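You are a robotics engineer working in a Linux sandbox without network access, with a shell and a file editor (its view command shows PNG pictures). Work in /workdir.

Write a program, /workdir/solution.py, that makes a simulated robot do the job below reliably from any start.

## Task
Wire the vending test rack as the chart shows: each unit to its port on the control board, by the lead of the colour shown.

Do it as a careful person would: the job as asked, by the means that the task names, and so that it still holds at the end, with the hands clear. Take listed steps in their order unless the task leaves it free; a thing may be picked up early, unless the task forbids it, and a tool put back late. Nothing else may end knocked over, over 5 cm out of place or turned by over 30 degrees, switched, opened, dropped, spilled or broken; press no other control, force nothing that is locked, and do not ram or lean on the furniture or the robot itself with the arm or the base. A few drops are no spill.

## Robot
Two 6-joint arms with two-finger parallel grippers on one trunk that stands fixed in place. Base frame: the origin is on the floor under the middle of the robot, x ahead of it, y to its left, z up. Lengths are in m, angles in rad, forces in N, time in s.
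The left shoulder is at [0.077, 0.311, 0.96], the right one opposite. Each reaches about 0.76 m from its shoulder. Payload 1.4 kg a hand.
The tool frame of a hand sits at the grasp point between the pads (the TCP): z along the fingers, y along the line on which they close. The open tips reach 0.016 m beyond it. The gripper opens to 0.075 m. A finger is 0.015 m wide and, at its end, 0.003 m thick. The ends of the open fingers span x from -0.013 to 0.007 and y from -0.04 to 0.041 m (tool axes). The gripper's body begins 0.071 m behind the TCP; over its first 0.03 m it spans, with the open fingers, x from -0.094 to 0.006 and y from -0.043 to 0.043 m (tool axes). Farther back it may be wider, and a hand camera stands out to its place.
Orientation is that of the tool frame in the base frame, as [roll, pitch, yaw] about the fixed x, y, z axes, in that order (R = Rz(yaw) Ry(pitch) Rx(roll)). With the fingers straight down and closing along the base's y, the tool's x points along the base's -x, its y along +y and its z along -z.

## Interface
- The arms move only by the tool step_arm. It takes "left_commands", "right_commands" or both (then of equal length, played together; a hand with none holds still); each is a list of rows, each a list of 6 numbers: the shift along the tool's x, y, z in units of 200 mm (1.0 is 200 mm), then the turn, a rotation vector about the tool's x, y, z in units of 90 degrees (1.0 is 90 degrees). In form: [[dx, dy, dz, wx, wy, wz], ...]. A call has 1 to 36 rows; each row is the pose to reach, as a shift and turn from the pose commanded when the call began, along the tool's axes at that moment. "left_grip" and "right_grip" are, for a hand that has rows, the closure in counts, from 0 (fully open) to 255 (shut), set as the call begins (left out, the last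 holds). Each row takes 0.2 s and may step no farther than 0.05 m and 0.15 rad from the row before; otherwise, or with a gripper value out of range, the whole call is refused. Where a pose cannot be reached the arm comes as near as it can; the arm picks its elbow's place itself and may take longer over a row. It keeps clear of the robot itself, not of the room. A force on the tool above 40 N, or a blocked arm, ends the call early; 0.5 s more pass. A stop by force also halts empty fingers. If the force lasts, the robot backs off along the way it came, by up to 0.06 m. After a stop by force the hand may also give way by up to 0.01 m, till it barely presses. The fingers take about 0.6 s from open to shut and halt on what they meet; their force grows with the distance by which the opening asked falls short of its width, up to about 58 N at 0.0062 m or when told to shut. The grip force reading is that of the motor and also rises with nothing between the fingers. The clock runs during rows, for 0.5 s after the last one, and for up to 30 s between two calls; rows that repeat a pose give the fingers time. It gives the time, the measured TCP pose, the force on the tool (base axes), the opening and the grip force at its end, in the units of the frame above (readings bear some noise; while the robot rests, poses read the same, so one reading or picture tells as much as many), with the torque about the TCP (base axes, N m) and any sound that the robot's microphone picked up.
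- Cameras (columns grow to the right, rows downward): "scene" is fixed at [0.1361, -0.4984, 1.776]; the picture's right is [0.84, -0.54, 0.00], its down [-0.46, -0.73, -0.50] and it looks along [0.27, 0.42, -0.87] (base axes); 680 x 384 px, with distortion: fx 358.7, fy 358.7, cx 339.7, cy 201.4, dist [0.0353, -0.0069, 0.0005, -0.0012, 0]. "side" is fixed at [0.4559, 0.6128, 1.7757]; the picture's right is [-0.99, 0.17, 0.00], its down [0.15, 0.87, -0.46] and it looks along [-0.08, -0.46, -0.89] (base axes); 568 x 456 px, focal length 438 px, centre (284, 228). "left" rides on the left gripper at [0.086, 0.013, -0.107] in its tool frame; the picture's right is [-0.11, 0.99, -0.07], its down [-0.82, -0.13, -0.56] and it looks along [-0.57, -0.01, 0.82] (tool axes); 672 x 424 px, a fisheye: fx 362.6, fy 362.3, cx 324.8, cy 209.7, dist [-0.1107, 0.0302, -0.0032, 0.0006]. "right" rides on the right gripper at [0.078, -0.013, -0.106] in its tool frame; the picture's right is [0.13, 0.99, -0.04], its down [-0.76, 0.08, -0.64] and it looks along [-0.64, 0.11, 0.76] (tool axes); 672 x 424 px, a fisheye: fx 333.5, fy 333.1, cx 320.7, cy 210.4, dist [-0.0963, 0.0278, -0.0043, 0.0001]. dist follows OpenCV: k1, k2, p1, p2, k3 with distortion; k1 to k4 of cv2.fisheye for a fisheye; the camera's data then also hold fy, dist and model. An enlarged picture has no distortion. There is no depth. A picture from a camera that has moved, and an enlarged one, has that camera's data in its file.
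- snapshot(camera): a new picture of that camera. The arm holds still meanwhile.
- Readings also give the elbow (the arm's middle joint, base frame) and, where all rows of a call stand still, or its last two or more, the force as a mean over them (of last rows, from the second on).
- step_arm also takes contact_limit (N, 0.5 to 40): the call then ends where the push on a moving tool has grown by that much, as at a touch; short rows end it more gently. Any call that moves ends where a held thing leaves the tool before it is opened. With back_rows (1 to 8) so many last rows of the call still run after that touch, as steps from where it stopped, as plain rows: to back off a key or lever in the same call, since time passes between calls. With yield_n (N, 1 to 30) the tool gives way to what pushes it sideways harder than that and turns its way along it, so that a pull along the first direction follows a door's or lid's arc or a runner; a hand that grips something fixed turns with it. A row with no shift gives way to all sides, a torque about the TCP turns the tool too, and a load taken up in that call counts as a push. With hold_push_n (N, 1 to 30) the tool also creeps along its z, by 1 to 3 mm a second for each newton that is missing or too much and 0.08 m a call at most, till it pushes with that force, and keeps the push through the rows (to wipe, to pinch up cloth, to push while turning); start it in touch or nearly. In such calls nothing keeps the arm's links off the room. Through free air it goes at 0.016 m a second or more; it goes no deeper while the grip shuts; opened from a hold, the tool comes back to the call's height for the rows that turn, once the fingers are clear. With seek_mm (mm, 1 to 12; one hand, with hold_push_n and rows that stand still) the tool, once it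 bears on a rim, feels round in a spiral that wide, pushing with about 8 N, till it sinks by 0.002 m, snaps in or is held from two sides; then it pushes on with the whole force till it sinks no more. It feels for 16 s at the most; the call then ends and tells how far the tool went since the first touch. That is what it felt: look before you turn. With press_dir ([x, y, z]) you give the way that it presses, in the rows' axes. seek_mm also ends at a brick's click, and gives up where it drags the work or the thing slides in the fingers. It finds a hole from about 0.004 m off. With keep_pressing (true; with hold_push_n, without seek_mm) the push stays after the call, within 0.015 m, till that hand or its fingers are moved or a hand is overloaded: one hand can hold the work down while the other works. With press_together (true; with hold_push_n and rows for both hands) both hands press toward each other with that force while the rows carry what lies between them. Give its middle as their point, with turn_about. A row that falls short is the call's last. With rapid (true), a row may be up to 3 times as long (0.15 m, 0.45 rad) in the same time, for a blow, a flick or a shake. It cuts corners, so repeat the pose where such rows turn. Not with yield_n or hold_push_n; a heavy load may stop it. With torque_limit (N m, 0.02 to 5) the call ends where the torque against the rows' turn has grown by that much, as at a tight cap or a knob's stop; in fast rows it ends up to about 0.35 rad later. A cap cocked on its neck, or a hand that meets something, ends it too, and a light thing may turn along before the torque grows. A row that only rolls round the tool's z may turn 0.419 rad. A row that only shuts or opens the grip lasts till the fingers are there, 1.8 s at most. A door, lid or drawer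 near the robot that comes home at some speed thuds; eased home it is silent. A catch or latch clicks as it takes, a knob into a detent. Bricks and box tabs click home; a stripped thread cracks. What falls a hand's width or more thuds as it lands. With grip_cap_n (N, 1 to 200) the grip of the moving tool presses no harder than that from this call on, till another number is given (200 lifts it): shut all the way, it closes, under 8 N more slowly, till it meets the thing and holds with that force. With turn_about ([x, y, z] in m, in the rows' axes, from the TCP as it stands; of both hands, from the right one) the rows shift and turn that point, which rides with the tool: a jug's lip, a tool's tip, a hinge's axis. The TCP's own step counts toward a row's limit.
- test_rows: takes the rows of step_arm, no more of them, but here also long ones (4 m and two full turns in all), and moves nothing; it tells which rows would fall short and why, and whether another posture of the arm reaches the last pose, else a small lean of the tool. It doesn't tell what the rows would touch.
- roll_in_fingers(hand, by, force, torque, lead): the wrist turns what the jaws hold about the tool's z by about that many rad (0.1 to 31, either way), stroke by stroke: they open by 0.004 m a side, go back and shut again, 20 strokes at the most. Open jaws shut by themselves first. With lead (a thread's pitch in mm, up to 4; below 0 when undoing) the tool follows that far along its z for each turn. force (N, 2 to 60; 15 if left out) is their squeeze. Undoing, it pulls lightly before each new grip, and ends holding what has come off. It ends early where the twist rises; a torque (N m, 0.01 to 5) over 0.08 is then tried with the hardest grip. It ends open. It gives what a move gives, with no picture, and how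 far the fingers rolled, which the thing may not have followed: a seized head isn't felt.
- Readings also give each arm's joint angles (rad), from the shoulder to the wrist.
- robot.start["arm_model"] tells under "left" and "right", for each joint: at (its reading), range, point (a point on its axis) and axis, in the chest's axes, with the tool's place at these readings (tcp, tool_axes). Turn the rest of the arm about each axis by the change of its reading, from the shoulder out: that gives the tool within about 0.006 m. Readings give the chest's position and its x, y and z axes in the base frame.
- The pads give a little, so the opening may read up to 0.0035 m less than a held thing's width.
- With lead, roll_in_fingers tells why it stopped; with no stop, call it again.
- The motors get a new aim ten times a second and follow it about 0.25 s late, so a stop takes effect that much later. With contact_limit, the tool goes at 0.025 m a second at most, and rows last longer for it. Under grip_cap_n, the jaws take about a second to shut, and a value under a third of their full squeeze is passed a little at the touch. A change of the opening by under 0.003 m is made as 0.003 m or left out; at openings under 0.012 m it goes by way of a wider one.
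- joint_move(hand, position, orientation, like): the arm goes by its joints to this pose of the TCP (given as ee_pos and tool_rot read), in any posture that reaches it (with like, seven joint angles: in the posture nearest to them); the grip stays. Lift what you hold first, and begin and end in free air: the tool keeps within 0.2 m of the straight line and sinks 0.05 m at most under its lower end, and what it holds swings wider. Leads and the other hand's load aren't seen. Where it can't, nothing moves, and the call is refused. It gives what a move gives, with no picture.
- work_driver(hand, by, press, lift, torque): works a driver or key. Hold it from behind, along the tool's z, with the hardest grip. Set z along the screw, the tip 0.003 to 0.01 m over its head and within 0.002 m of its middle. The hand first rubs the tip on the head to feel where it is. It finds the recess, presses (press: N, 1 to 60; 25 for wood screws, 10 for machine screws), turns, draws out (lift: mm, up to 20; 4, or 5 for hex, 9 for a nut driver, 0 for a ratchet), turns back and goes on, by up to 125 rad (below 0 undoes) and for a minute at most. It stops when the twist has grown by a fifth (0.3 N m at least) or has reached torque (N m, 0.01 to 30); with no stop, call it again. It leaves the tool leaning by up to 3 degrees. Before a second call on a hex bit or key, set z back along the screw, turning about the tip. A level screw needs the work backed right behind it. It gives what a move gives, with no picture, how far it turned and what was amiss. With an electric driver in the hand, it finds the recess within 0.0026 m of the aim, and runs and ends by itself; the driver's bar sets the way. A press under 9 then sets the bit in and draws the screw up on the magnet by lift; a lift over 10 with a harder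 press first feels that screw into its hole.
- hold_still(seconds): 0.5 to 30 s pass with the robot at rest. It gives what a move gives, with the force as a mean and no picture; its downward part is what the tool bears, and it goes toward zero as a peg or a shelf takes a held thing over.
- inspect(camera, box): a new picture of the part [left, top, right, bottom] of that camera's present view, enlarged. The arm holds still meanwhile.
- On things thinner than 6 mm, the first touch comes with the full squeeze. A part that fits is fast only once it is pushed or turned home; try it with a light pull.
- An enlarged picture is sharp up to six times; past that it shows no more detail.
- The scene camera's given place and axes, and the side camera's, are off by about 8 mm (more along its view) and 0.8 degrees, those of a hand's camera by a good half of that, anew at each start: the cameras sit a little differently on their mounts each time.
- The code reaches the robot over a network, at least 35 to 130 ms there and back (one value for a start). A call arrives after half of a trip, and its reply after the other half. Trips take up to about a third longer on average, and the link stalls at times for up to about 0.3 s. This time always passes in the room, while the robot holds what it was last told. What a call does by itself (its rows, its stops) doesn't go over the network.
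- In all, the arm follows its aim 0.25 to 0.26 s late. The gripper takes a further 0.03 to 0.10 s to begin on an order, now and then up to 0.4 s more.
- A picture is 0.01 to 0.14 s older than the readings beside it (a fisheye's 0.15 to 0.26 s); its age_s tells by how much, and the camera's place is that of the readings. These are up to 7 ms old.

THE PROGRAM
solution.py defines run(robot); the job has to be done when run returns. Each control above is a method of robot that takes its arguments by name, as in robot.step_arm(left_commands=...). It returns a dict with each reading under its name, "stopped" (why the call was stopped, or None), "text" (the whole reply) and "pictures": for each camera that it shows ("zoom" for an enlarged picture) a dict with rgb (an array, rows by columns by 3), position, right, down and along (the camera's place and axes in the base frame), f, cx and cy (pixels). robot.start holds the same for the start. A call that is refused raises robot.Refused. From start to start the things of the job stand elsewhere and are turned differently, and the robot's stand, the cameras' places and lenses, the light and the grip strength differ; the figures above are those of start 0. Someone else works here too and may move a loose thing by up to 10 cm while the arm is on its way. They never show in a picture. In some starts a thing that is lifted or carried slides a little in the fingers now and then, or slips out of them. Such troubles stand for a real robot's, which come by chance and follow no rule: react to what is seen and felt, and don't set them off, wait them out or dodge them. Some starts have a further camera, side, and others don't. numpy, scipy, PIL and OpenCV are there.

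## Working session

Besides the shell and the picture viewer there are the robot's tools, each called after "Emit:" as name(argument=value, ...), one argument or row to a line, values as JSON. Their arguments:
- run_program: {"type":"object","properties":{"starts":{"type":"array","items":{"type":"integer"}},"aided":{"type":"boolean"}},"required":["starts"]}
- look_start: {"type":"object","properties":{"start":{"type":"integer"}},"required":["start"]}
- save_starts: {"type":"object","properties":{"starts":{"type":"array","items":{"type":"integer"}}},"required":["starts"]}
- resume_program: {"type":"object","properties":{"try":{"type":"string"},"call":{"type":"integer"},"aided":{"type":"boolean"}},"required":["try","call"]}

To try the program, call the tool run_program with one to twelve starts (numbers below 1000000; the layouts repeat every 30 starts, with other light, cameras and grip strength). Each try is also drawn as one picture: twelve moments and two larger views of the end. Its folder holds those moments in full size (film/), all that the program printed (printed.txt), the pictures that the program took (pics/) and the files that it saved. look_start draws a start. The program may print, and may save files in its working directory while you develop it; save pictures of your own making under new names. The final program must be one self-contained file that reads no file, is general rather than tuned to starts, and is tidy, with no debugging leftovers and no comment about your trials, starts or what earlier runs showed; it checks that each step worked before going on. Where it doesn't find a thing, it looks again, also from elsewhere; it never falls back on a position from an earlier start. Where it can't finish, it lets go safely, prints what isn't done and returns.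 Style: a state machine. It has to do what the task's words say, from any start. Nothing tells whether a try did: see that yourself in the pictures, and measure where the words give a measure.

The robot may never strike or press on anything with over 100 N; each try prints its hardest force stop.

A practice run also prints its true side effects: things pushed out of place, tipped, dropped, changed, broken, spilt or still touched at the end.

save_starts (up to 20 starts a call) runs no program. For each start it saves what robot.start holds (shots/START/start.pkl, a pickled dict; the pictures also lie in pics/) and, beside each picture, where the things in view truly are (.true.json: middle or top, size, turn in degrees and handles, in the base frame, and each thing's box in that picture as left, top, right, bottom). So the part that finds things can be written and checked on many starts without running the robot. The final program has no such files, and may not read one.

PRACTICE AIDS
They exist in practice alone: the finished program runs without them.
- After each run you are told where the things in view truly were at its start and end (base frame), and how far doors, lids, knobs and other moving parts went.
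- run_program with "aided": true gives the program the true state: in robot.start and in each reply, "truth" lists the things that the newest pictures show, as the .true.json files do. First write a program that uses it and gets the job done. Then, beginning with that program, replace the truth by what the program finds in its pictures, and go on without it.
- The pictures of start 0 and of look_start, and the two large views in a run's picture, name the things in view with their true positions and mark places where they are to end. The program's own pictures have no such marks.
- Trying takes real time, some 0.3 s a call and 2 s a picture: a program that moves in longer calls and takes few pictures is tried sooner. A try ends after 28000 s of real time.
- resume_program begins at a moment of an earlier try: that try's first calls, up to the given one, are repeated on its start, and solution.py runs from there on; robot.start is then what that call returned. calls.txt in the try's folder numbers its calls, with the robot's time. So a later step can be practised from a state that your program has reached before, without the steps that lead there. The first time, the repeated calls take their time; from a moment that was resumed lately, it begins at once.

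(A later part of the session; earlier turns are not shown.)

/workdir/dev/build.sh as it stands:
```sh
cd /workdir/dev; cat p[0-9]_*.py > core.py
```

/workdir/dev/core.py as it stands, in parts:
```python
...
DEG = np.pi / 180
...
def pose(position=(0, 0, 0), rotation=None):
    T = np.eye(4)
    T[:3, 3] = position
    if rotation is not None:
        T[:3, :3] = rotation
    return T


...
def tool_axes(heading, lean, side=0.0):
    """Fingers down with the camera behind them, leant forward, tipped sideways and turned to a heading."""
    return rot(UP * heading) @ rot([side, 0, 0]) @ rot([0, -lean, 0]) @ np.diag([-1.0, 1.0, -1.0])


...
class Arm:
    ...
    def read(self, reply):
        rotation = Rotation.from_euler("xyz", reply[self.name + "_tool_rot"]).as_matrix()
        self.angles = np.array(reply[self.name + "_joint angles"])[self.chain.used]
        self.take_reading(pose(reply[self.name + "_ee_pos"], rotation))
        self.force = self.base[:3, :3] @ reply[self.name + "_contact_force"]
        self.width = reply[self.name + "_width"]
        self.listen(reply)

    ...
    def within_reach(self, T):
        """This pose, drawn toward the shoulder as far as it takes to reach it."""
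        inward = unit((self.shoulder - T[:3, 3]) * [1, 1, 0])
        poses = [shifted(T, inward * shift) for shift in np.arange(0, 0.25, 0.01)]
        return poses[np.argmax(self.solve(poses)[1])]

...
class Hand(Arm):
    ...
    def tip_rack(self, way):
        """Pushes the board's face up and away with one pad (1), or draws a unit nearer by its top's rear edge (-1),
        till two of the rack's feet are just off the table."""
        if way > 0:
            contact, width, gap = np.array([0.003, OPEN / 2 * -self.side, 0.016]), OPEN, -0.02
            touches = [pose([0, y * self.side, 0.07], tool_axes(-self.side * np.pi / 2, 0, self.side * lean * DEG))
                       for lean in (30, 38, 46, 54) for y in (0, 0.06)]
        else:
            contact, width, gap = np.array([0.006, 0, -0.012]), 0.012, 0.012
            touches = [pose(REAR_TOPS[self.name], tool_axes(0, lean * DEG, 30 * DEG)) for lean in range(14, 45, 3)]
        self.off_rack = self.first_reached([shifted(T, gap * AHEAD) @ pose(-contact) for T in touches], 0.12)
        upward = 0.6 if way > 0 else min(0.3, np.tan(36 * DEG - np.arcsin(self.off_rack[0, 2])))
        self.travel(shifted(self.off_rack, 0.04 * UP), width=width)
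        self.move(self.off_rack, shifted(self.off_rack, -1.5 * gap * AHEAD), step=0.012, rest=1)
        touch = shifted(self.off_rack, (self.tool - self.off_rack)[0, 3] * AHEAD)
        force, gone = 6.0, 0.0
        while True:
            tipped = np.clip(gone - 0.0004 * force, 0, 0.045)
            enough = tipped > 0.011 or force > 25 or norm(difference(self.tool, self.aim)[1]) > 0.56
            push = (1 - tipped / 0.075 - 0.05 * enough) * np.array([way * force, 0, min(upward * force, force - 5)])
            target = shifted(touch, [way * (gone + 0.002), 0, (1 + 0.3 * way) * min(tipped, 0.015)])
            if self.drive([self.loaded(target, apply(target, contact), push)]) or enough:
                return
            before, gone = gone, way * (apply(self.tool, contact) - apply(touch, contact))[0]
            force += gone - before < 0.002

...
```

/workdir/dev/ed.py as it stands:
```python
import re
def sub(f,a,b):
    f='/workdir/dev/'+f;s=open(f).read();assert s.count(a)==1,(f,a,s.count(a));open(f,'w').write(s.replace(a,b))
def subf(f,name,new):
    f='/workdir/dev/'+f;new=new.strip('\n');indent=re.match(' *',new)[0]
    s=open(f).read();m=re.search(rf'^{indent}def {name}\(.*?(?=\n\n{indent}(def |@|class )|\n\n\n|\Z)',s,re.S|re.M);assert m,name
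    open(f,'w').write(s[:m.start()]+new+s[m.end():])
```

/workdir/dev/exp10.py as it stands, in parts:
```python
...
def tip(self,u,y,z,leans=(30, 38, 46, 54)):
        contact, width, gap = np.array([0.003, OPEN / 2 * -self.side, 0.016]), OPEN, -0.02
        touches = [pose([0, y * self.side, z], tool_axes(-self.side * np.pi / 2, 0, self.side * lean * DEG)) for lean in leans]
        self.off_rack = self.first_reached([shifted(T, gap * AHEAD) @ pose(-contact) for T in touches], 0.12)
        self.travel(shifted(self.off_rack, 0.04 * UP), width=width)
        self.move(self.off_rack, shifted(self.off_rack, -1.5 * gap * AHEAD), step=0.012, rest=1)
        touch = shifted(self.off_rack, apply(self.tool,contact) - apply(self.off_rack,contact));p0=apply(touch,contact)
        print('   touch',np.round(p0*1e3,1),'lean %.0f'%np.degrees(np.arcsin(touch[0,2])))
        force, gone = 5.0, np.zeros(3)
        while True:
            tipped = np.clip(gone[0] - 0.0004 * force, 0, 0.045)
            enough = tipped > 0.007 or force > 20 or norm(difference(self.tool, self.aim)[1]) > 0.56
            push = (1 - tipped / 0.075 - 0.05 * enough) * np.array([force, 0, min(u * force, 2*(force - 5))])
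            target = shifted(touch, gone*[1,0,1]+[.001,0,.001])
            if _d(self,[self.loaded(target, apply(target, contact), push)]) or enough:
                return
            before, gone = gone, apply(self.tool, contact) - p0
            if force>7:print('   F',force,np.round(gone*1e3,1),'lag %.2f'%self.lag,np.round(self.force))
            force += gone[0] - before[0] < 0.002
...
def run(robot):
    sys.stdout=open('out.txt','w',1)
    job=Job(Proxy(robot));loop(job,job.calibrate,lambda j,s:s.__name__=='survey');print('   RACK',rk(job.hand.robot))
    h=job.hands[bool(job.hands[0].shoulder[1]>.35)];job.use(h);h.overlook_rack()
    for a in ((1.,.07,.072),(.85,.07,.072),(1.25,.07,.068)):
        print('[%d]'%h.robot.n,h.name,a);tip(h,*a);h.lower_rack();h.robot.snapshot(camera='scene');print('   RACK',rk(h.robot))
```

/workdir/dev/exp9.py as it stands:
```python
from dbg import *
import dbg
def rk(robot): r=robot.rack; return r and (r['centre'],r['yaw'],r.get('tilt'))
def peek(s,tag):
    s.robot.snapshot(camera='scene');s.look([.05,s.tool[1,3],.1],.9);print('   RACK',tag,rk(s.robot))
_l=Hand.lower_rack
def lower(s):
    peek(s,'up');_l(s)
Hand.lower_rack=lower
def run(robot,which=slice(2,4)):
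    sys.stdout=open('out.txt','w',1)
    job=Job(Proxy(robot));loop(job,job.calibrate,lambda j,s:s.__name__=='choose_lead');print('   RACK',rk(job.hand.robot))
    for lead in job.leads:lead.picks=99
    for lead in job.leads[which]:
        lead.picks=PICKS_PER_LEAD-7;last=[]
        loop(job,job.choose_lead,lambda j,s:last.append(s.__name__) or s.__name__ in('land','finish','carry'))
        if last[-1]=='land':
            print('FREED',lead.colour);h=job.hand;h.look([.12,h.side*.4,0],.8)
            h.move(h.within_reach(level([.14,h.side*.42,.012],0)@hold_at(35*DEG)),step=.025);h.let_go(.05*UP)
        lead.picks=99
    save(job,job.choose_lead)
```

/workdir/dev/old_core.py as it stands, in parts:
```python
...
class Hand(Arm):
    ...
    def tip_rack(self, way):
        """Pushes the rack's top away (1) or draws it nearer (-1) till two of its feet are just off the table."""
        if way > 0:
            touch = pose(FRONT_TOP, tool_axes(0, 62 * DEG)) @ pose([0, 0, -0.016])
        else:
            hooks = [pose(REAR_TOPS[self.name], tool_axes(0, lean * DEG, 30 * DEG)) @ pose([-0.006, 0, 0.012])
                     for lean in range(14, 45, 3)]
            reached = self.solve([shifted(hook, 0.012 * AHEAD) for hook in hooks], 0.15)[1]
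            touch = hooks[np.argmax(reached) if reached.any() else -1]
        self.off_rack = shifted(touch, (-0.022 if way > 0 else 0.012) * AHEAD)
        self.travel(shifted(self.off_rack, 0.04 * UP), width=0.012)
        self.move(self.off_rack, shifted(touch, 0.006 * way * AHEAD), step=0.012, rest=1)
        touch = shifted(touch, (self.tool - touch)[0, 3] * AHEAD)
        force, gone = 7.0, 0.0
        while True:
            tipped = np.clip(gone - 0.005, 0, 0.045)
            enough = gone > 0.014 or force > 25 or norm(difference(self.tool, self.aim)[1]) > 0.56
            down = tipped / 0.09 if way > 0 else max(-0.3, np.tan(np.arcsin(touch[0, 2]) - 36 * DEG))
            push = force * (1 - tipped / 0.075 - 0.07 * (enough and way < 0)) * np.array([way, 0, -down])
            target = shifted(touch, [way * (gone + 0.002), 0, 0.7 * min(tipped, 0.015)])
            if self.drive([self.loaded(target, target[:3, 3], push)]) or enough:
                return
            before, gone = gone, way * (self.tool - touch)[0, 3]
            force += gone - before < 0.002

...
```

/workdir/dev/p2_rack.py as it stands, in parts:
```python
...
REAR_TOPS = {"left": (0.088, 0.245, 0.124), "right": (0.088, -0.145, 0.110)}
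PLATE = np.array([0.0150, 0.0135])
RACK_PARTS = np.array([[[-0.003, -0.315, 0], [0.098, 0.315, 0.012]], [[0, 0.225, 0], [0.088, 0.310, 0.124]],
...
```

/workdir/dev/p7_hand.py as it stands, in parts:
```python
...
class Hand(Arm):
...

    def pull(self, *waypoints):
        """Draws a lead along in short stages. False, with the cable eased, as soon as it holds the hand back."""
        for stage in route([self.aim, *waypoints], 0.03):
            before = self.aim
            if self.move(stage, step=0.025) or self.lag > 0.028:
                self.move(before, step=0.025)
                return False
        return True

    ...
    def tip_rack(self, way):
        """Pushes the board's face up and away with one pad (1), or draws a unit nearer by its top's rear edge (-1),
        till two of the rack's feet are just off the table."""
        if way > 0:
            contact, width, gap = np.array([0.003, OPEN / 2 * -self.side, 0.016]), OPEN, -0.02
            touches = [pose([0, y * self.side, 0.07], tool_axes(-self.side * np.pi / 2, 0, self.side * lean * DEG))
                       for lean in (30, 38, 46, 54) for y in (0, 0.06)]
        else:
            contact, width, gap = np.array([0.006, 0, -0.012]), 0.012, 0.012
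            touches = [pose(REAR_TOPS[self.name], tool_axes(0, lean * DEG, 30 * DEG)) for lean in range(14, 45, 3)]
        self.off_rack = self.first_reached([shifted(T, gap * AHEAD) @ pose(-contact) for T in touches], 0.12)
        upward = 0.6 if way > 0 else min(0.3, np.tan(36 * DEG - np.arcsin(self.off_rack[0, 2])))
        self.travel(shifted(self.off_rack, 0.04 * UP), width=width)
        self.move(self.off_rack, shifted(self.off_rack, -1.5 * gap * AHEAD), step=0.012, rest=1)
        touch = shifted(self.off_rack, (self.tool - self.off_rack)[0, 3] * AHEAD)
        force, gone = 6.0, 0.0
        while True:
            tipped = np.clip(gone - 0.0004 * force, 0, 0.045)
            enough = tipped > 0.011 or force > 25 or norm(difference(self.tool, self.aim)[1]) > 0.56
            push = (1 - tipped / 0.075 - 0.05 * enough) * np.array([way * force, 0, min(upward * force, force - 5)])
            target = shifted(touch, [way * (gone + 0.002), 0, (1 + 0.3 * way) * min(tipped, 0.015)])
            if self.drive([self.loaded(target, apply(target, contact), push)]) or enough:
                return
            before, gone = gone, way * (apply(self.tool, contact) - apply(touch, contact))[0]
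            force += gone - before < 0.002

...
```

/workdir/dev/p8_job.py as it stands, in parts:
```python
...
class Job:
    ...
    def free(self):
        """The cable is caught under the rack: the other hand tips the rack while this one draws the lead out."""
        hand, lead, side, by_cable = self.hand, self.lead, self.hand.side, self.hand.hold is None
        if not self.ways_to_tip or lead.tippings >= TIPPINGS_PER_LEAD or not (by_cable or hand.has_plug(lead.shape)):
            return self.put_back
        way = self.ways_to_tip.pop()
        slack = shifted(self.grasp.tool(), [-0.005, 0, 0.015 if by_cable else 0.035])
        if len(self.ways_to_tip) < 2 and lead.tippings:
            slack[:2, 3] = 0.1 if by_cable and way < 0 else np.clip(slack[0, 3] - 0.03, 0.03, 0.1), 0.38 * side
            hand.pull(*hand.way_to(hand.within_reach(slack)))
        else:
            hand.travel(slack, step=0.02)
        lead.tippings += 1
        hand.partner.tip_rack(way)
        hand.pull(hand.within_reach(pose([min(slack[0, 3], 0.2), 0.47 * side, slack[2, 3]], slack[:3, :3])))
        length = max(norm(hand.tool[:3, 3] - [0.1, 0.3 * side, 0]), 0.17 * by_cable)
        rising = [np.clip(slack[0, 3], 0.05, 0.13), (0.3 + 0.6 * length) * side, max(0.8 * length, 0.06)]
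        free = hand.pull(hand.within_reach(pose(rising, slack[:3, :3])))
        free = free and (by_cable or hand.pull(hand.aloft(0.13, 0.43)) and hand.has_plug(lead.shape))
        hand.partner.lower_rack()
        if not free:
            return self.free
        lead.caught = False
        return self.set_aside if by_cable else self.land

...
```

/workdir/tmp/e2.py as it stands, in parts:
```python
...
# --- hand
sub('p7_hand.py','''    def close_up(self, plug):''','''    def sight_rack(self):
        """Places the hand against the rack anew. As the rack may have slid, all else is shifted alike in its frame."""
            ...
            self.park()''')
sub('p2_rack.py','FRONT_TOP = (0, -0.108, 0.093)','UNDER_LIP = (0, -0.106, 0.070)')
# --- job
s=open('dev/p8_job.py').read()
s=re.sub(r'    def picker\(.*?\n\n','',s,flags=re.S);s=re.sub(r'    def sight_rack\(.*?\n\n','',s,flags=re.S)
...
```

Emit:
run_program(
  starts=[66,13,89],
  aided=true,
)

```text
start 66: the program ran to its end; ended at 119 s after 89 calls; force stops 0; side effects: none; picture: runs/044_start66/film.png
truly, at the start (base frame, m): yellow lead middle [0.66, 0.441, 0.74]; yellow plug middle [0.768, 0.442, 0.745], turned -109.0 degrees; yellow plug middle [0.745, 0.375, 0.745], turned -109.0 degrees; blue lead middle [0.393, 0.116, 0.741]; blue plug middle [0.471, 0.156, 0.745], turned -86.0 degrees; blue plug middle [0.476, 0.087, 0.745], turned -86.0 degrees; green lead middle [0.388, -0.105, 0.741]; green plug middle [0.472, -0.077, 0.745], turned -94.0 degrees; green plug middle [0.467, -0.147, 0.745], turned -94.0 degrees; white lead middle [0.563, -0.254, 0.74]; white plug middle [0.677, -0.256, 0.745], turned -109.0 degrees; white plug middle [0.653, -0.323, 0.745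], turned -109.0 degrees; red lead middle [0.577, -0.366, 0.74]; red plug middle [0.693, -0.399, 0.745], turned -123.0 degrees; red plug middle [0.656, -0.458, 0.745], turned -123.0 degrees
truly, at the end (base frame, m): yellow lead middle [0.66, 0.441, 0.74]; yellow plug middle [0.768, 0.442, 0.745], turned -109.0 degrees; yellow plug middle [0.745, 0.375, 0.745], turned -109.0 degrees; blue lead middle [0.393, 0.116, 0.741]; blue plug middle [0.471, 0.156, 0.745], turned -86.0 degrees; blue plug middle [0.476, 0.087, 0.745], turned -86.0 degrees; green lead middle [0.388, -0.105, 0.741]; green plug middle [0.472, -0.077, 0.745], turned -94.0 degrees; green plug middle [0.467, -0.147, 0.745], turned -94.0 degrees; white lead middle [0.563, -0.254, 0.74]; white plug middle [0.677, -0.256, 0.745], turned -109.0 degrees; white plug middle [0.653, -0.323, 0.745], turned -109.0 degrees; red lead middle [0.577, -0.366, 0.74]; red plug middle [0.693, -0.399, 0.745], turned -123.0 degrees; red plug middle [0.656, -0.458, 0.745], turned -123.0 degrees

start 13: the program ran to its end; ended at 121 s after 88 calls; force stops 0; side effects: none; picture: runs/044_start13/film.png
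truly, at the start (base frame, m): yellow lead middle [0.63, 0.371, 0.733]; yellow plug middle [0.724, 0.424, 0.738], turned -80.0 degrees; yellow plug middle [0.736, 0.355, 0.738], turned -80.0 degrees; blue lead middle [0.33, 0.099, 0.734]; blue plug middle [0.411, 0.135, 0.738], turned -90.0 degrees; blue plug middle [0.411, 0.065, 0.738], turned -90.0 degrees; green lead middle [0.335, -0.109, 0.734]; green plug middle [0.416, -0.073, 0.738], turned -89.0 degrees; green plug middle [0.417, -0.143, 0.738], turned -89.0 degrees; white lead middle [0.548, -0.301, 0.733]; white plug middle [0.659, -0.275, 0.738], turned -95.0 degrees; white plug middle [0.653, -0.345, 0.738], turned -95.0 degrees; red lead middle [0.638, -0.484, 0.733]; red plug middle [0.719, -0.395, 0.738], turned -59.0 degrees; red plug middle [0.755, -0.454, 0.738], turned -59.0 degrees
truly, at the end (base frame, m): yellow lead middle [0.63, 0.371, 0.733]; yellow plug middle [0.724, 0.424, 0.738], turned -80.0 degrees; yellow plug middle [0.736, 0.355, 0.738], turned -80.0 degrees; blue lead middle [0.33, 0.099, 0.734]; blue plug middle [0.411, 0.135, 0.738], turned -90.0 degrees; blue plug middle [0.411, 0.065, 0.738], turned -90.0 degrees; green lead middle [0.335, -0.109, 0.734]; green plug middle [0.416, -0.073, 0.738], turned -89.0 degrees; green plug middle [0.417, -0.143, 0.738], turned -89.0 degrees; white lead middle [0.548, -0.301, 0.733]; white plug middle [0.659, -0.275, 0.738], turned -95.0 degrees; white plug middle [0.653, -0.345, 0.738], turned -95.0 degrees; red lead middle [0.638, -0.484, 0.733]; red plug middle [0.719, -0.395, 0.738], turned -59.0 degrees; red plug middle [0.755, -0.454, 0.738], turned -59.0 degrees

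start 89: the program ran to its end; ended at 119 s after 89 calls; force stops 0; side effects: none; picture: runs/044_start89/film.png
truly, at the start (base frame, m): yellow lead middle [0.655, 0.146, 0.736]; yellow plug middle [0.72, 0.233, 0.741], turned -55.0 degrees; yellow plug middle [0.759, 0.175, 0.741], turned -55.0 degrees; blue lead middle [0.406, 0.049, 0.737]; blue plug middle [0.486, 0.087, 0.741], turned -88.0 degrees; blue plug middle [0.488, 0.017, 0.741], turned -88.0 degrees; green lead middle [0.387, -0.231, 0.737]; green plug middle [0.463, -0.185, 0.741], turned -82.0 degrees; green plug middle [0.473, -0.255, 0.741], turned -82.0 degrees; white lead middle [0.639, -0.412, 0.736]; white plug middle [0.74, -0.345, 0.741], turned -98.0 degrees; white plug middle [0.73, -0.415, 0.741], turned -99.0 degrees; red lead middle [0.661, -0.611, 0.736]; red plug middle [0.744, -0.524, 0.741], turned -60.0 degrees; red plug middle [0.778, -0.585, 0.741], turned -60.0 degrees; vending test rack middle [0.583, -0.08, 0.797], turned -89.0 degrees
truly, at the end (base frame, m): yellow lead middle [0.655, 0.146, 0.736]; yellow plug middle [0.72, 0.233, 0.741], turned -55.0 degrees; yellow plug middle [0.759, 0.175, 0.741], turned -55.0 degrees; blue lead middle [0.406, 0.049, 0.737]; blue plug middle [0.486, 0.087, 0.741], turned -88.0 degrees; blue plug middle [0.488, 0.017, 0.741], turned -88.0 degrees; green lead middle [0.387, -0.231, 0.737]; green plug middle [0.463, -0.185, 0.741], turned -82.0 degrees; green plug middle [0.473, -0.255, 0.741], turned -82.0 degrees; white lead middle [0.639, -0.412, 0.736]; white plug middle [0.74, -0.345, 0.741], turned -98.0 degrees; white plug middle [0.73, -0.415, 0.741], turned -99.0 degrees; red lead middle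 [0.661, -0.611, 0.736]; red plug middle [0.744, -0.524, 0.741], turned -60.0 degrees; red plug middle [0.778, -0.585, 0.741], turned -60.0 degrees
```

```bash
cd /workdir && for s in 66 13 89; do echo "== $s"; grep -E "^\[[0-9]+\] (left|right)|RACK|Traceback|!!|touch|   F 1[1-9]" runs/044_start$s/out.txt | cut -c1-70; done
```

```text
== 66
   RACK ([0.579, 0.03, 0.801], -91.0, 0)
[35] left (1.0, 0.07, 0.072)
   touch [ 0.  69.1 72.9] lean 30
   F 11.0 [101.6  -9.6 138.3] lag 0.01 [-6.  4. -0.]
   RACK up ([0.579, 0.03, 0.801], -91.0, 0)
   RACK ([0.579, 0.03, 0.801], -91.0, 0)
[53] left (0.85, 0.07, 0.072)
   touch [-0.6 68.3 73.6] lean 30
   F 11.0 [ 97.4  -6.3 127.3] lag 0.01 [ 7. -3.  2.]
   RACK up ([0.579, 0.03, 0.801], -91.0, 0)
   RACK ([0.579, 0.03, 0.801], -91.0, 0)
[71] left (1.25, 0.07, 0.068)
   touch [-0.6 68.8 70.8] lean 30
   F 11.0 [ 94.8  -6.6 125. ] lag 0.01 [-2.  1.  1.]
   RACK up ([0.579, 0.03, 0.801], -91.0, 0)
   RACK ([0.579, 0.03, 0.801], -91.0, 0)
== 13
   RACK ([0.525, 0.037, 0.794], -88.0, 0)
[35] left (1.0, 0.07, 0.072)
   touch [-0.4 70.3 72.2] lean 30
   F 11.0 [ 95.5 -15.1 114. ] lag 0.00 [ 3. -3.  2.]
   RACK up ([0.525, 0.037, 0.794], -88.0, 0)
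   RACK ([0.525, 0.037, 0.794], -88.0, 0)
[53] left (0.85, 0.07, 0.072)
   touch [-0.3 69.7 72.9] lean 30
   F 11.0 [62.1 -5.6 60.2] lag 0.05 [ 1.  0. -1.]
   RACK up ([0.525, 0.037, 0.794], -88.0, 0)
   RACK ([0.525, 0.037, 0.794], -88.0, 0)
[71] left (1.25, 0.07, 0.068)
   touch [-0.4 70.3 67.8] lean 30
   RACK up ([0.525, 0.037, 0.794], -88.0, 0)
   RACK ([0.525, 0.037, 0.794], -88.0, 0)
== 89
   RACK ([0.583, -0.08, 0.797], -89.0, 1)
[34] right (1.0, 0.07, 0.072)
   touch [ -0.3 -69.   71.4] lean 30
   RACK up ([0.584, -0.08, 0.797], -89.0, 0)
   RACK ([0.584, -0.08, 0.797], -89.0, 0)
[50] right (0.85, 0.07, 0.072)
   touch [ -1.5 -69.6  69.9] lean 30
   F 11.0 [ 4.5 -0.8  9.2] lag 0.14 [-2.  5. -7.]
   F 12.0 [ 4.8 -1.3 11.1] lag 0.16 [-25.  -6.  -7.]
   F 13.0 [ 5.4 -1.4 12.8] lag 0.17 [-22.  -3. -10.]
   F 14.0 [124.3  11.9 160.9] lag 0.01 [2. 2. 2.]
   RACK up ([0.584, -0.08, 0.797], -89.0, 0)
   RACK ([0.583, -0.08, 0.797], -89.0, 1)
[71] right (1.25, 0.07, 0.068)
   touch [ -0.5 -69.7  66. ] lean 30
   F 11.0 [ 5.9 -1.4 10.8] lag 0.16 [-23.  -5.  -8.]
   RACK up ([0.585, -0.08, 0.797], -89.0, 1)
   RACK ([0.585, -0.08, 0.797], -89.0, 1)
```

```bash
cd /workdir && sed -i 's/for a in ((1.,.07,.072),(.85,.07,.072),(1.25,.07,.068)):/for a in (((.55,.238,.110),(.55,.07,.072),(.55,.12,.072)) if h.side>0 else ((.55,.1,.097),(.55,.15,.097),(.55,-.238,.11))):/' dev/exp10.py
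```

```text
(no output)
```

Emit:
run_program(
  starts=[66,13,89],
  aided=true,
)

```text
start 66: the program ran to its end; ended at 128 s after 100 calls; force stops 0; side effects: none; picture: runs/045_start66/film.png
truly, at the start (base frame, m): yellow lead middle [0.66, 0.441, 0.74]; yellow plug middle [0.768, 0.442, 0.745], turned -109.0 degrees; yellow plug middle [0.745, 0.375, 0.745], turned -109.0 degrees; blue lead middle [0.393, 0.116, 0.741]; blue plug middle [0.471, 0.156, 0.745], turned -86.0 degrees; blue plug middle [0.476, 0.087, 0.745], turned -86.0 degrees; green lead middle [0.388, -0.105, 0.741]; green plug middle [0.472, -0.077, 0.745], turned -94.0 degrees; green plug middle [0.467, -0.147, 0.745], turned -94.0 degrees; white lead middle [0.563, -0.254, 0.74]; white plug middle [0.677, -0.256, 0.745], turned -109.0 degrees; white plug middle [0.653, -0.323, 0.745], turned -109.0 degrees; red lead middle [0.577, -0.366, 0.74]; red plug middle [0.693, -0.399, 0.745], turned -123.0 degrees; red plug middle [0.656, -0.458, 0.745], turned -123.0 degrees
truly, at the end (base frame, m): yellow lead middle [0.66, 0.441, 0.74]; yellow plug middle [0.768, 0.442, 0.745], turned -109.0 degrees; yellow plug middle [0.745, 0.375, 0.745], turned -109.0 degrees; blue lead middle [0.393, 0.116, 0.741]; blue plug middle [0.471, 0.156, 0.745], turned -86.0 degrees; blue plug middle [0.476, 0.087, 0.745], turned -86.0 degrees; green lead middle [0.388, -0.105, 0.741]; green plug middle [0.472, -0.077, 0.745], turned -94.0 degrees; green plug middle [0.467, -0.147, 0.745], turned -94.0 degrees; white lead middle [0.563, -0.254, 0.74]; white plug middle [0.677, -0.256, 0.745], turned -109.0 degrees; white plug middle [0.653, -0.323, 0.745], turned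 -109.0 degrees; red lead middle [0.577, -0.366, 0.74]; red plug middle [0.693, -0.399, 0.745], turned -123.0 degrees; red plug middle [0.656, -0.458, 0.745], turned -123.0 degrees

start 13: the program ran to its end; ended at 132 s after 102 calls; force stops 0; side effects: none; picture: runs/045_start13/film.png
truly, at the start (base frame, m): yellow lead middle [0.63, 0.371, 0.733]; yellow plug middle [0.724, 0.424, 0.738], turned -80.0 degrees; yellow plug middle [0.736, 0.355, 0.738], turned -80.0 degrees; blue lead middle [0.33, 0.099, 0.734]; blue plug middle [0.411, 0.135, 0.738], turned -90.0 degrees; blue plug middle [0.411, 0.065, 0.738], turned -90.0 degrees; green lead middle [0.335, -0.109, 0.734]; green plug middle [0.416, -0.073, 0.738], turned -89.0 degrees; green plug middle [0.417, -0.143, 0.738], turned -89.0 degrees; white lead middle [0.548, -0.301, 0.733]; white plug middle [0.659, -0.275, 0.738], turned -95.0 degrees; white plug middle [0.653, -0.345, 0.738], turned -95.0 degrees; red lead middle [0.638, -0.484, 0.733]; red plug middle [0.719, -0.395, 0.738], turned -59.0 degrees; red plug middle [0.755, -0.454, 0.738], turned -59.0 degrees
truly, at the end (base frame, m): yellow lead middle [0.631, 0.371, 0.733]; yellow plug middle [0.725, 0.424, 0.738], turned -81.0 degrees; yellow plug middle [0.738, 0.355, 0.738], turned -78.0 degrees; blue lead middle [0.33, 0.099, 0.734]; blue plug middle [0.411, 0.135, 0.738], turned -90.0 degrees; blue plug middle [0.411, 0.065, 0.738], turned -90.0 degrees; green lead middle [0.335, -0.109, 0.734]; green plug middle [0.416, -0.073, 0.738], turned -89.0 degrees; green plug middle [0.417, -0.143, 0.738], turned -89.0 degrees; white lead middle [0.548, -0.301, 0.733]; white plug middle [0.659, -0.275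, 0.738], turned -95.0 degrees; white plug middle [0.653, -0.345, 0.738], turned -95.0 degrees; red lead middle [0.638, -0.484, 0.733]; red plug middle [0.719, -0.395, 0.738], turned -59.0 degrees; red plug middle [0.755, -0.454, 0.738], turned -59.0 degrees

start 89: the program ran to its end; ended at 121 s after 90 calls; force stops 0; side effects: none; picture: runs/045_start89/film.png
truly, at the start (base frame, m): yellow lead middle [0.655, 0.146, 0.736]; yellow plug middle [0.72, 0.233, 0.741], turned -55.0 degrees; yellow plug middle [0.759, 0.175, 0.741], turned -55.0 degrees; blue lead middle [0.406, 0.049, 0.737]; blue plug middle [0.486, 0.087, 0.741], turned -88.0 degrees; blue plug middle [0.488, 0.017, 0.741], turned -88.0 degrees; green lead middle [0.387, -0.231, 0.737]; green plug middle [0.463, -0.185, 0.741], turned -82.0 degrees; green plug middle [0.473, -0.255, 0.741], turned -82.0 degrees; white lead middle [0.639, -0.412, 0.736]; white plug middle [0.74, -0.345, 0.741], turned -98.0 degrees; white plug middle [0.73, -0.415, 0.741], turned -99.0 degrees; red lead middle [0.661, -0.611, 0.736]; red plug middle [0.744, -0.524, 0.741], turned -60.0 degrees; red plug middle [0.778, -0.585, 0.741], turned -60.0 degrees; vending test rack middle [0.583, -0.08, 0.797], turned -89.0 degrees
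truly, at the end (base frame, m): yellow lead middle [0.655, 0.146, 0.736]; yellow plug middle [0.72, 0.233, 0.741], turned -55.0 degrees; yellow plug middle [0.759, 0.175, 0.741], turned -55.0 degrees; blue lead middle [0.406, 0.049, 0.737]; blue plug middle [0.486, 0.087, 0.741], turned -88.0 degrees; blue plug middle [0.488, 0.017, 0.741], turned -88.0 degrees; green lead middle [0.387, -0.231, 0.737]; green plug middle [0.463, -0.185, 0.741], turned -82.0 degrees; green plug middle [0.473, -0.255, 0.741], turned -82.0 degrees; white lead middle [0.639, -0.412, 0.736]; white plug middle [0.74, -0.345, 0.741], turned -99.0 degrees; white plug middle [0.73, -0.415, 0.741], turned -99.0 degrees; red lead middle [0.661, -0.611, 0.736]; red plug middle [0.744, -0.524, 0.741], turned -60.0 degrees; red plug middle [0.778, -0.585, 0.741], turned -60.0 degrees
```

```bash
cd /workdir && for s in 66 13 89; do echo "== $s"; grep -E "^\[[0-9]+\] (left|right)|RACK|Traceback|!!|touch|   F " runs/045_start$s/out.txt | grep -E -B3 "RACK up|touch" | grep -v "^--" | grep -v "RACK (" | cut -c1-70; done
```

```text
== 66
[35] left (0.55, 0.238, 0.11)
   touch [ -1.  237.7 110.2] lean 30
   F 12.0 [ 4.3 -0.2  7.7] lag 0.14 [-18.   1.  -7.]
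   F 13.0 [ 9.6  0.  12.3] lag 0.15 [-20.   2.  -6.]
   F 13.0 [78.6 -8.5 69.1] lag 0.06 [ 4. -1. -2.]
   RACK up ([0.581, 0.03, 0.801], -91.0, 0)
[56] left (0.55, 0.07, 0.072)
   touch [-0.  68.4 72.6] lean 30
   F 12.0 [4.  1.2 8.6] lag 0.13 [-9. -3. -5.]
   F 13.0 [4.3 1.4 8.6] lag 0.14 [-10.  -2.  -6.]
   F 14.0 [86.9 -5.8 91. ] lag 0.04 [ 3. -1. -1.]
   RACK up ([0.581, 0.03, 0.801], -91.0, 0)
[77] left (0.55, 0.12, 0.072)
   touch [ -1.2 118.7  71. ] lean 30
   F 14.0 [5.  0.8 6.9] lag 0.16 [-14.  -0.  -7.]
   F 15.0 [5.3 0.7 7.1] lag 0.17 [-20.   2.  -9.]
   F 16.0 [6.  0.8 9.1] lag 0.18 [-9. -3. -8.]
   RACK up ([0.581, 0.03, 0.801], -91.0, 0)
== 13
[35] left (0.55, 0.238, 0.11)
   touch [ -1.6 238.  108.7] lean 30
   F 14.0 [ 9.   1.2 12.2] lag 0.15 [-17.   1.  -5.]
   F 15.0 [ 9.8  1.3 12.7] lag 0.16 [-17.  -1.  -7.]
   F 16.0 [10.1  1.3 13.5] lag 0.17 [-11.  -3.  -7.]
   RACK up ([0.527, 0.038, 0.794], -88.0, 1)
[59] left (0.55, 0.07, 0.072)
   touch [ 0.7 70.2 72.3] lean 30
   F 10.0 [4.  1.8 8.2] lag 0.10 [-12.   2.  -6.]
   F 11.0 [4.4 2.  8.6] lag 0.11 [-15.   3.  -7.]
   F 12.0 [4.7 2.1 8.8] lag 0.12 [-14.  -1.  -8.]
   RACK up ([0.526, 0.038, 0.794], -88.0, 0)
[78] left (0.55, 0.12, 0.072)
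   touch [ -0.3 117.6  69.4] lean 30
   F 15.0 [5.7 1.2 5.2] lag 0.15 [-18.   2.  -8.]
   F 16.0 [6.2 1.2 5.5] lag 0.16 [-17.   0.  -7.]
   F 17.0 [6.8 1.  6.1] lag 0.17 [-18.  -1.  -8.]
   RACK up ([0.526, 0.038, 0.794], -88.0, 0)
== 89
[34] right (0.55, 0.1, 0.097)
   touch [ -0.2 -99.   96.9] lean 30
   F 13.0 [ 5.3 -0.6  7.7] lag 0.15 [-17.  -1.  -7.]
   F 14.0 [ 7.5 -0.8 12.3] lag 0.15 [-12.   1.  -8.]
   F 14.0 [ 7.7 -0.3 13.6] lag 0.15 [-23.  -5.  -7.]
   RACK up ([0.585, -0.08, 0.797], -89.0, 1)
[56] right (0.55, 0.15, 0.097)
   touch [  -0.8 -149.9   93.4] lean 30
   F 11.0 [ 5.2 -0.4  5.2] lag 0.13 [-14.  -1.  -5.]
   F 12.0 [ 9.2 -1.2  8.2] lag 0.14 [-19.  -3.  -4.]
   F 12.0 [ 9.  -1.3 10.5] lag 0.13 [-23.  -4.  -5.]
   RACK up ([0.593, -0.08, 0.797], -87.0, 1)
[76] right (0.55, -0.238, 0.11)
   touch [  2.7 230.3 104.7] lean 54
   RACK up ([0.594, -0.08, 0.797], -87.0, 1)
```

```bash
cd /workdir && python - <<'E'
s=open('dev/exp10.py').read()
a=s.index('for a in (((');b=s.index('\n',a)
s=s[:a]+'for a in (((.35,.24,.103,(56,)),(.25,.24,.107,(62,)),(.45,.24,.1,(66,))) if h.side>0 else ((.35,.1,.092,(56,)),(.25,.1,.096,(62,)),(.45,.1,.09,(66,)))):'+s[b:]
s=s.replace('tipped > 0.007 or force > 20','tipped > 0.011 or force > 25')
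open('dev/exp10.py','w').write(s)
E
```

```text
(no output)
```

Emit:
run_program(
  starts=[66,13,89],
  aided=true,
)

```text
start 66: the program ran to its end; ended at 124 s after 96 calls; force stops 0; side effects: none; picture: runs/046_start66/film.png
truly, at the start (base frame, m): yellow lead middle [0.66, 0.441, 0.74]; yellow plug middle [0.768, 0.442, 0.745], turned -109.0 degrees; yellow plug middle [0.745, 0.375, 0.745], turned -109.0 degrees; blue lead middle [0.393, 0.116, 0.741]; blue plug middle [0.471, 0.156, 0.745], turned -86.0 degrees; blue plug middle [0.476, 0.087, 0.745], turned -86.0 degrees; green lead middle [0.388, -0.105, 0.741]; green plug middle [0.472, -0.077, 0.745], turned -94.0 degrees; green plug middle [0.467, -0.147, 0.745], turned -94.0 degrees; white lead middle [0.563, -0.254, 0.74]; white plug middle [0.677, -0.256, 0.745], turned -109.0 degrees; white plug middle [0.653, -0.323, 0.745], turned -109.0 degrees; red lead middle [0.577, -0.366, 0.74]; red plug middle [0.693, -0.399, 0.745], turned -123.0 degrees; red plug middle [0.656, -0.458, 0.745], turned -123.0 degrees
truly, at the end (base frame, m): yellow lead middle [0.66, 0.441, 0.74]; yellow plug middle [0.768, 0.442, 0.745], turned -109.0 degrees; yellow plug middle [0.745, 0.375, 0.745], turned -109.0 degrees; blue lead middle [0.393, 0.116, 0.741]; blue plug middle [0.471, 0.156, 0.745], turned -86.0 degrees; blue plug middle [0.476, 0.087, 0.745], turned -86.0 degrees; green lead middle [0.388, -0.105, 0.741]; green plug middle [0.472, -0.077, 0.745], turned -94.0 degrees; green plug middle [0.467, -0.147, 0.745], turned -94.0 degrees; white lead middle [0.563, -0.254, 0.74]; white plug middle [0.677, -0.255, 0.745], turned -108.0 degrees; white plug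 middle [0.653, -0.323, 0.745], turned -109.0 degrees; red lead middle [0.577, -0.366, 0.74]; red plug middle [0.693, -0.399, 0.745], turned -123.0 degrees; red plug middle [0.656, -0.458, 0.745], turned -123.0 degrees

start 13: the program ran to its end; ended at 130 s after 99 calls; force stops 0; side effects: none; picture: runs/046_start13/film.png
truly, at the start (base frame, m): yellow lead middle [0.63, 0.371, 0.733]; yellow plug middle [0.724, 0.424, 0.738], turned -80.0 degrees; yellow plug middle [0.736, 0.355, 0.738], turned -80.0 degrees; blue lead middle [0.33, 0.099, 0.734]; blue plug middle [0.411, 0.135, 0.738], turned -90.0 degrees; blue plug middle [0.411, 0.065, 0.738], turned -90.0 degrees; green lead middle [0.335, -0.109, 0.734]; green plug middle [0.416, -0.073, 0.738], turned -89.0 degrees; green plug middle [0.417, -0.143, 0.738], turned -89.0 degrees; white lead middle [0.548, -0.301, 0.733]; white plug middle [0.659, -0.275, 0.738], turned -95.0 degrees; white plug middle [0.653, -0.345, 0.738], turned -95.0 degrees; red lead middle [0.638, -0.484, 0.733]; red plug middle [0.719, -0.395, 0.738], turned -59.0 degrees; red plug middle [0.755, -0.454, 0.738], turned -59.0 degrees
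truly, at the end (base frame, m): yellow lead middle [0.638, 0.373, 0.733]; yellow plug middle [0.727, 0.425, 0.738], turned -84.0 degrees; yellow plug middle [0.749, 0.356, 0.738], turned -78.0 degrees; blue lead middle [0.33, 0.099, 0.734]; blue plug middle [0.411, 0.135, 0.738], turned -90.0 degrees; blue plug middle [0.411, 0.065, 0.738], turned -90.0 degrees; green lead middle [0.335, -0.109, 0.734]; green plug middle [0.416, -0.073, 0.738], turned -89.0 degrees; green plug middle [0.417, -0.143, 0.738], turned -89.0 degrees; white lead middle [0.548, -0.302, 0.733]; white plug middle [0.659, -0.275, 0.738], turned -95.0 degrees; white plug middle [0.653, -0.345, 0.738], turned -95.0 degrees; red lead middle [0.638, -0.484, 0.733]; red plug middle [0.719, -0.395, 0.738], turned -59.0 degrees; red plug middle [0.755, -0.454, 0.738], turned -59.0 degrees

start 89: the program ran to its end; ended at 125 s after 98 calls; force stops 0; side effects: none; picture: runs/046_start89/film.png
truly, at the start (base frame, m): yellow lead middle [0.655, 0.146, 0.736]; yellow plug middle [0.72, 0.233, 0.741], turned -55.0 degrees; yellow plug middle [0.759, 0.175, 0.741], turned -55.0 degrees; blue lead middle [0.406, 0.049, 0.737]; blue plug middle [0.486, 0.087, 0.741], turned -88.0 degrees; blue plug middle [0.488, 0.017, 0.741], turned -88.0 degrees; green lead middle [0.387, -0.231, 0.737]; green plug middle [0.463, -0.185, 0.741], turned -82.0 degrees; green plug middle [0.473, -0.255, 0.741], turned -82.0 degrees; white lead middle [0.639, -0.412, 0.736]; white plug middle [0.74, -0.345, 0.741], turned -98.0 degrees; white plug middle [0.73, -0.415, 0.741], turned -99.0 degrees; red lead middle [0.661, -0.611, 0.736]; red plug middle [0.744, -0.524, 0.741], turned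 -60.0 degrees; red plug middle [0.778, -0.585, 0.741], turned -60.0 degrees; vending test rack middle [0.583, -0.08, 0.797], turned -89.0 degrees
truly, at the end (base frame, m): yellow lead middle [0.655, 0.146, 0.736]; yellow plug middle [0.72, 0.233, 0.741], turned -56.0 degrees; yellow plug middle [0.759, 0.175, 0.741], turned -55.0 degrees; blue lead middle [0.406, 0.049, 0.737]; blue plug middle [0.486, 0.087, 0.741], turned -88.0 degrees; blue plug middle [0.488, 0.017, 0.741], turned -88.0 degrees; green lead middle [0.387, -0.231, 0.737]; green plug middle [0.463, -0.185, 0.741], turned -82.0 degrees; green plug middle [0.473, -0.255, 0.741], turned -82.0 degrees; white lead middle [0.639, -0.412, 0.736]; white plug middle [0.74, -0.346, 0.741], turned -98.0 degrees; white plug middle [0.73, -0.415, 0.741], turned -99.0 degrees; red lead middle [0.661, -0.611, 0.736]; red plug middle [0.744, -0.524, 0.741], turned -60.0 degrees; red plug middle [0.778, -0.585, 0.741], turned -60.0 degrees
```

```bash
cd /workdir && for s in 66 13 89; do echo "== $s"; grep -E "^\[[0-9]+\] (left|right)|RACK|Traceback|!!|touch|   F " runs/046_start$s/out.txt | grep -E -B3 "RACK up|touch" | grep -v "^--" | grep -v "RACK (" | cut -c1-70; done
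```

```text
== 66
[35] left (0.35, 0.24, 0.103, (56,))
   touch [ -1.4 242.   90.6] lean 56
   F 13.0 [ 7.6  1.8 25.9] lag 0.12 [-24.   1.  -2.]
   F 13.0 [12.   2.6 36.8] lag 0.11 [-19.   0.  -6.]
   F 13.0 [ 68.9  -9.9 133.1] lag 0.01 [-0. -1.  1.]
   RACK up ([0.583, 0.03, 0.801], -92.0, 0)
[57] left (0.25, 0.24, 0.107, (62,))
   touch [ -1.7 241.8  96.7] lean 62
   F 11.0 [ 2.4  1.4 21.3] lag 0.09 [-14.  -1.   3.]
   F 12.0 [ 3.   1.9 24.9] lag 0.10 [-18.  -0.  -1.]
   F 13.0 [38.7 -6.2 81.6] lag 0.05 [-5.  1. -2.]
   RACK up ([0.583, 0.03, 0.801], -92.0, 0)
[77] left (0.45, 0.24, 0.1, (66,))
   touch [ -1.6 240.8  87.6] lean 66
   F 10.0 [ 3.4  4.8 27.3] lag 0.09 [-13.  -0.  -3.]
   F 11.0 [ 4.2  6.  39.1] lag 0.10 [-18.   0.  -4.]
   F 12.0 [ 53.4  -9.6 152.9] lag 0.00 [ 5. -2. -0.]
   RACK up ([0.583, 0.03, 0.801], -92.0, 0)
== 13
[35] left (0.35, 0.24, 0.103, (56,))
   touch [ -1.9 242.5  92.3] lean 56
   F 13.0 [ 3.9  2.8 18.8] lag 0.12 [-21.   3.   1.]
   F 14.0 [13.   0.1 32.7] lag 0.11 [-23.   3.   1.]
   F 14.0 [ 68.3 -11.5 111.2] lag 0.03 [ 4. -2. -1.]
   RACK up ([0.529, 0.038, 0.794], -88.0, 0)
[57] left (0.25, 0.24, 0.107, (62,))
   touch [ -1.6 243.1  95. ] lean 62
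   F 14.0 [ 3.7  1.6 22.9] lag 0.11 [-21.  -0.  -1.]
   F 15.0 [11.3  0.1 37. ] lag 0.10 [-19.  -1.  -2.]
   F 15.0 [ 67.7 -14.5 139.4] lag 0.00 [ 0. -0.  0.]
   RACK up ([0.53, 0.038, 0.794], -89.0, 0)
[80] left (0.45, 0.24, 0.1, (66,))
   touch [ -1.5 243.2  88.4] lean 66
   F 10.0 [ 2.6  3.1 27.4] lag 0.08 [-15.  -1.  -5.]
   F 11.0 [ 3.3  3.3 36.6] lag 0.09 [-14.   0.  -3.]
   F 12.0 [ 51.5 -14.1 135.6] lag 0.01 [ 0. -2. -0.]
   RACK up ([0.53, 0.038, 0.794], -89.0, 0)
== 89
[34] right (0.35, 0.1, 0.092, (56,))
   touch [  -1.2 -102.1   81.8] lean 56
   F 10.0 [ 3.  -1.2 14.1] lag 0.09 [-14.  -1.  -3.]
   F 11.0 [ 3.5 -1.3 18.7] lag 0.10 [-16.   0.  -1.]
   F 12.0 [ 3.4 -1.5 24.4] lag 0.10 [-18.  -1.  -3.]
   RACK up ([0.583, -0.08, 0.797], -89.0, 0)
[53] right (0.25, 0.1, 0.096, (62,))
   touch [  -1.2 -101.9   84.7] lean 62
   F 15.0 [ 4.   0.2 22.5] lag 0.11 [-20.  -0.  -0.]
   F 16.0 [ 4.3  0.5 27.5] lag 0.12 [-21.  -1.  -3.]
   F 17.0 [ 57.2  12.7 114.8] lag 0.03 [ 2.  2. -2.]
   RACK up ([0.584, -0.08, 0.797], -89.0, 1)
[77] right (0.45, 0.1, 0.09, (66,))
   touch [  -1.4 -102.4   76.6] lean 66
   F 12.0 [ 3.5 -0.5 26. ] lag 0.10 [-13.   2.  -6.]
   F 13.0 [ 4.1  0.  36.9] lag 0.11 [-22.  -0.  -7.]
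   F 14.0 [ 59.8  14.1 163.4] lag 0.01 [-0.  2.  2.]
   RACK up ([0.584, -0.08, 0.797], -89.0, 0)
```

```bash
cd /workdir && cat > tmp/e.py <<'E'
import sys; sys.path.insert(0,'/workdir/dev')
from ed import *
sub('p2_rack.py','PLATE = np','FRONT_TOPS = {"left": (0, 0.24, 0.104), "right": (0, -0.1, 0.092)}\nPLATE = np')
sub('p7_hand.py','''            touches = [pose([0, y * self.side, 0.07], tool_axes(-self.side * np.pi / 2, 0, self.side * lean * DEG))
                       for lean in (30, 38, 46, 54) for y in (0, 0.06)]''','''            touches = [pose(FRONT_TOPS[self.name], tool_axes(-self.side * np.pi / 2, 0, self.side * lean * DEG))
                       for lean in (32, 38, 44)]''')
sub('p7_hand.py','upward = 0.6 if','upward = 0.55 if')
sub('p7_hand.py',"(1 + 0.3 * way) * min","0.7 * min")
sub('p7_hand.py',"Pushes the board's face up and away with one pad (1), or draws a unit nearer","Pushes a unit's face up and away with one pad (1), or draws it nearer")
sub('p7_hand.py','def pull(self, *waypoints):','def pull(self, *waypoints, strain=0.028):')
sub('p7_hand.py','self.lag > 0.028:','self.lag > strain:')
sub('p8_job.py','''        hand.pull(hand.within_reach(pose([min(slack[0, 3], 0.2), 0.47 * side, slack[2, 3]], slack[:3, :3])))''','''        outside = hand.within_reach(pose([min(slack[0, 3], 0.2), 0.47 * side, slack[2, 3]], slack[:3, :3]))
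        hand.pull(outside, strain=0.028 + 0.015 * by_cable * min(lead.tippings - 1, 3))''')
E
python tmp/e.py; sh dev/build.sh; sed -i 's/^def run(robot,which=slice(2,4)):/def run(robot,which=slice(2,4)):/' dev/exp9.py; cat > solution.py <<'E'
import sys,time
sys.path.insert(0,'/workdir/dev')
import exp9
def run(robot): exp9.run(robot,slice(3,4))
E
```

```text
(no output)
```

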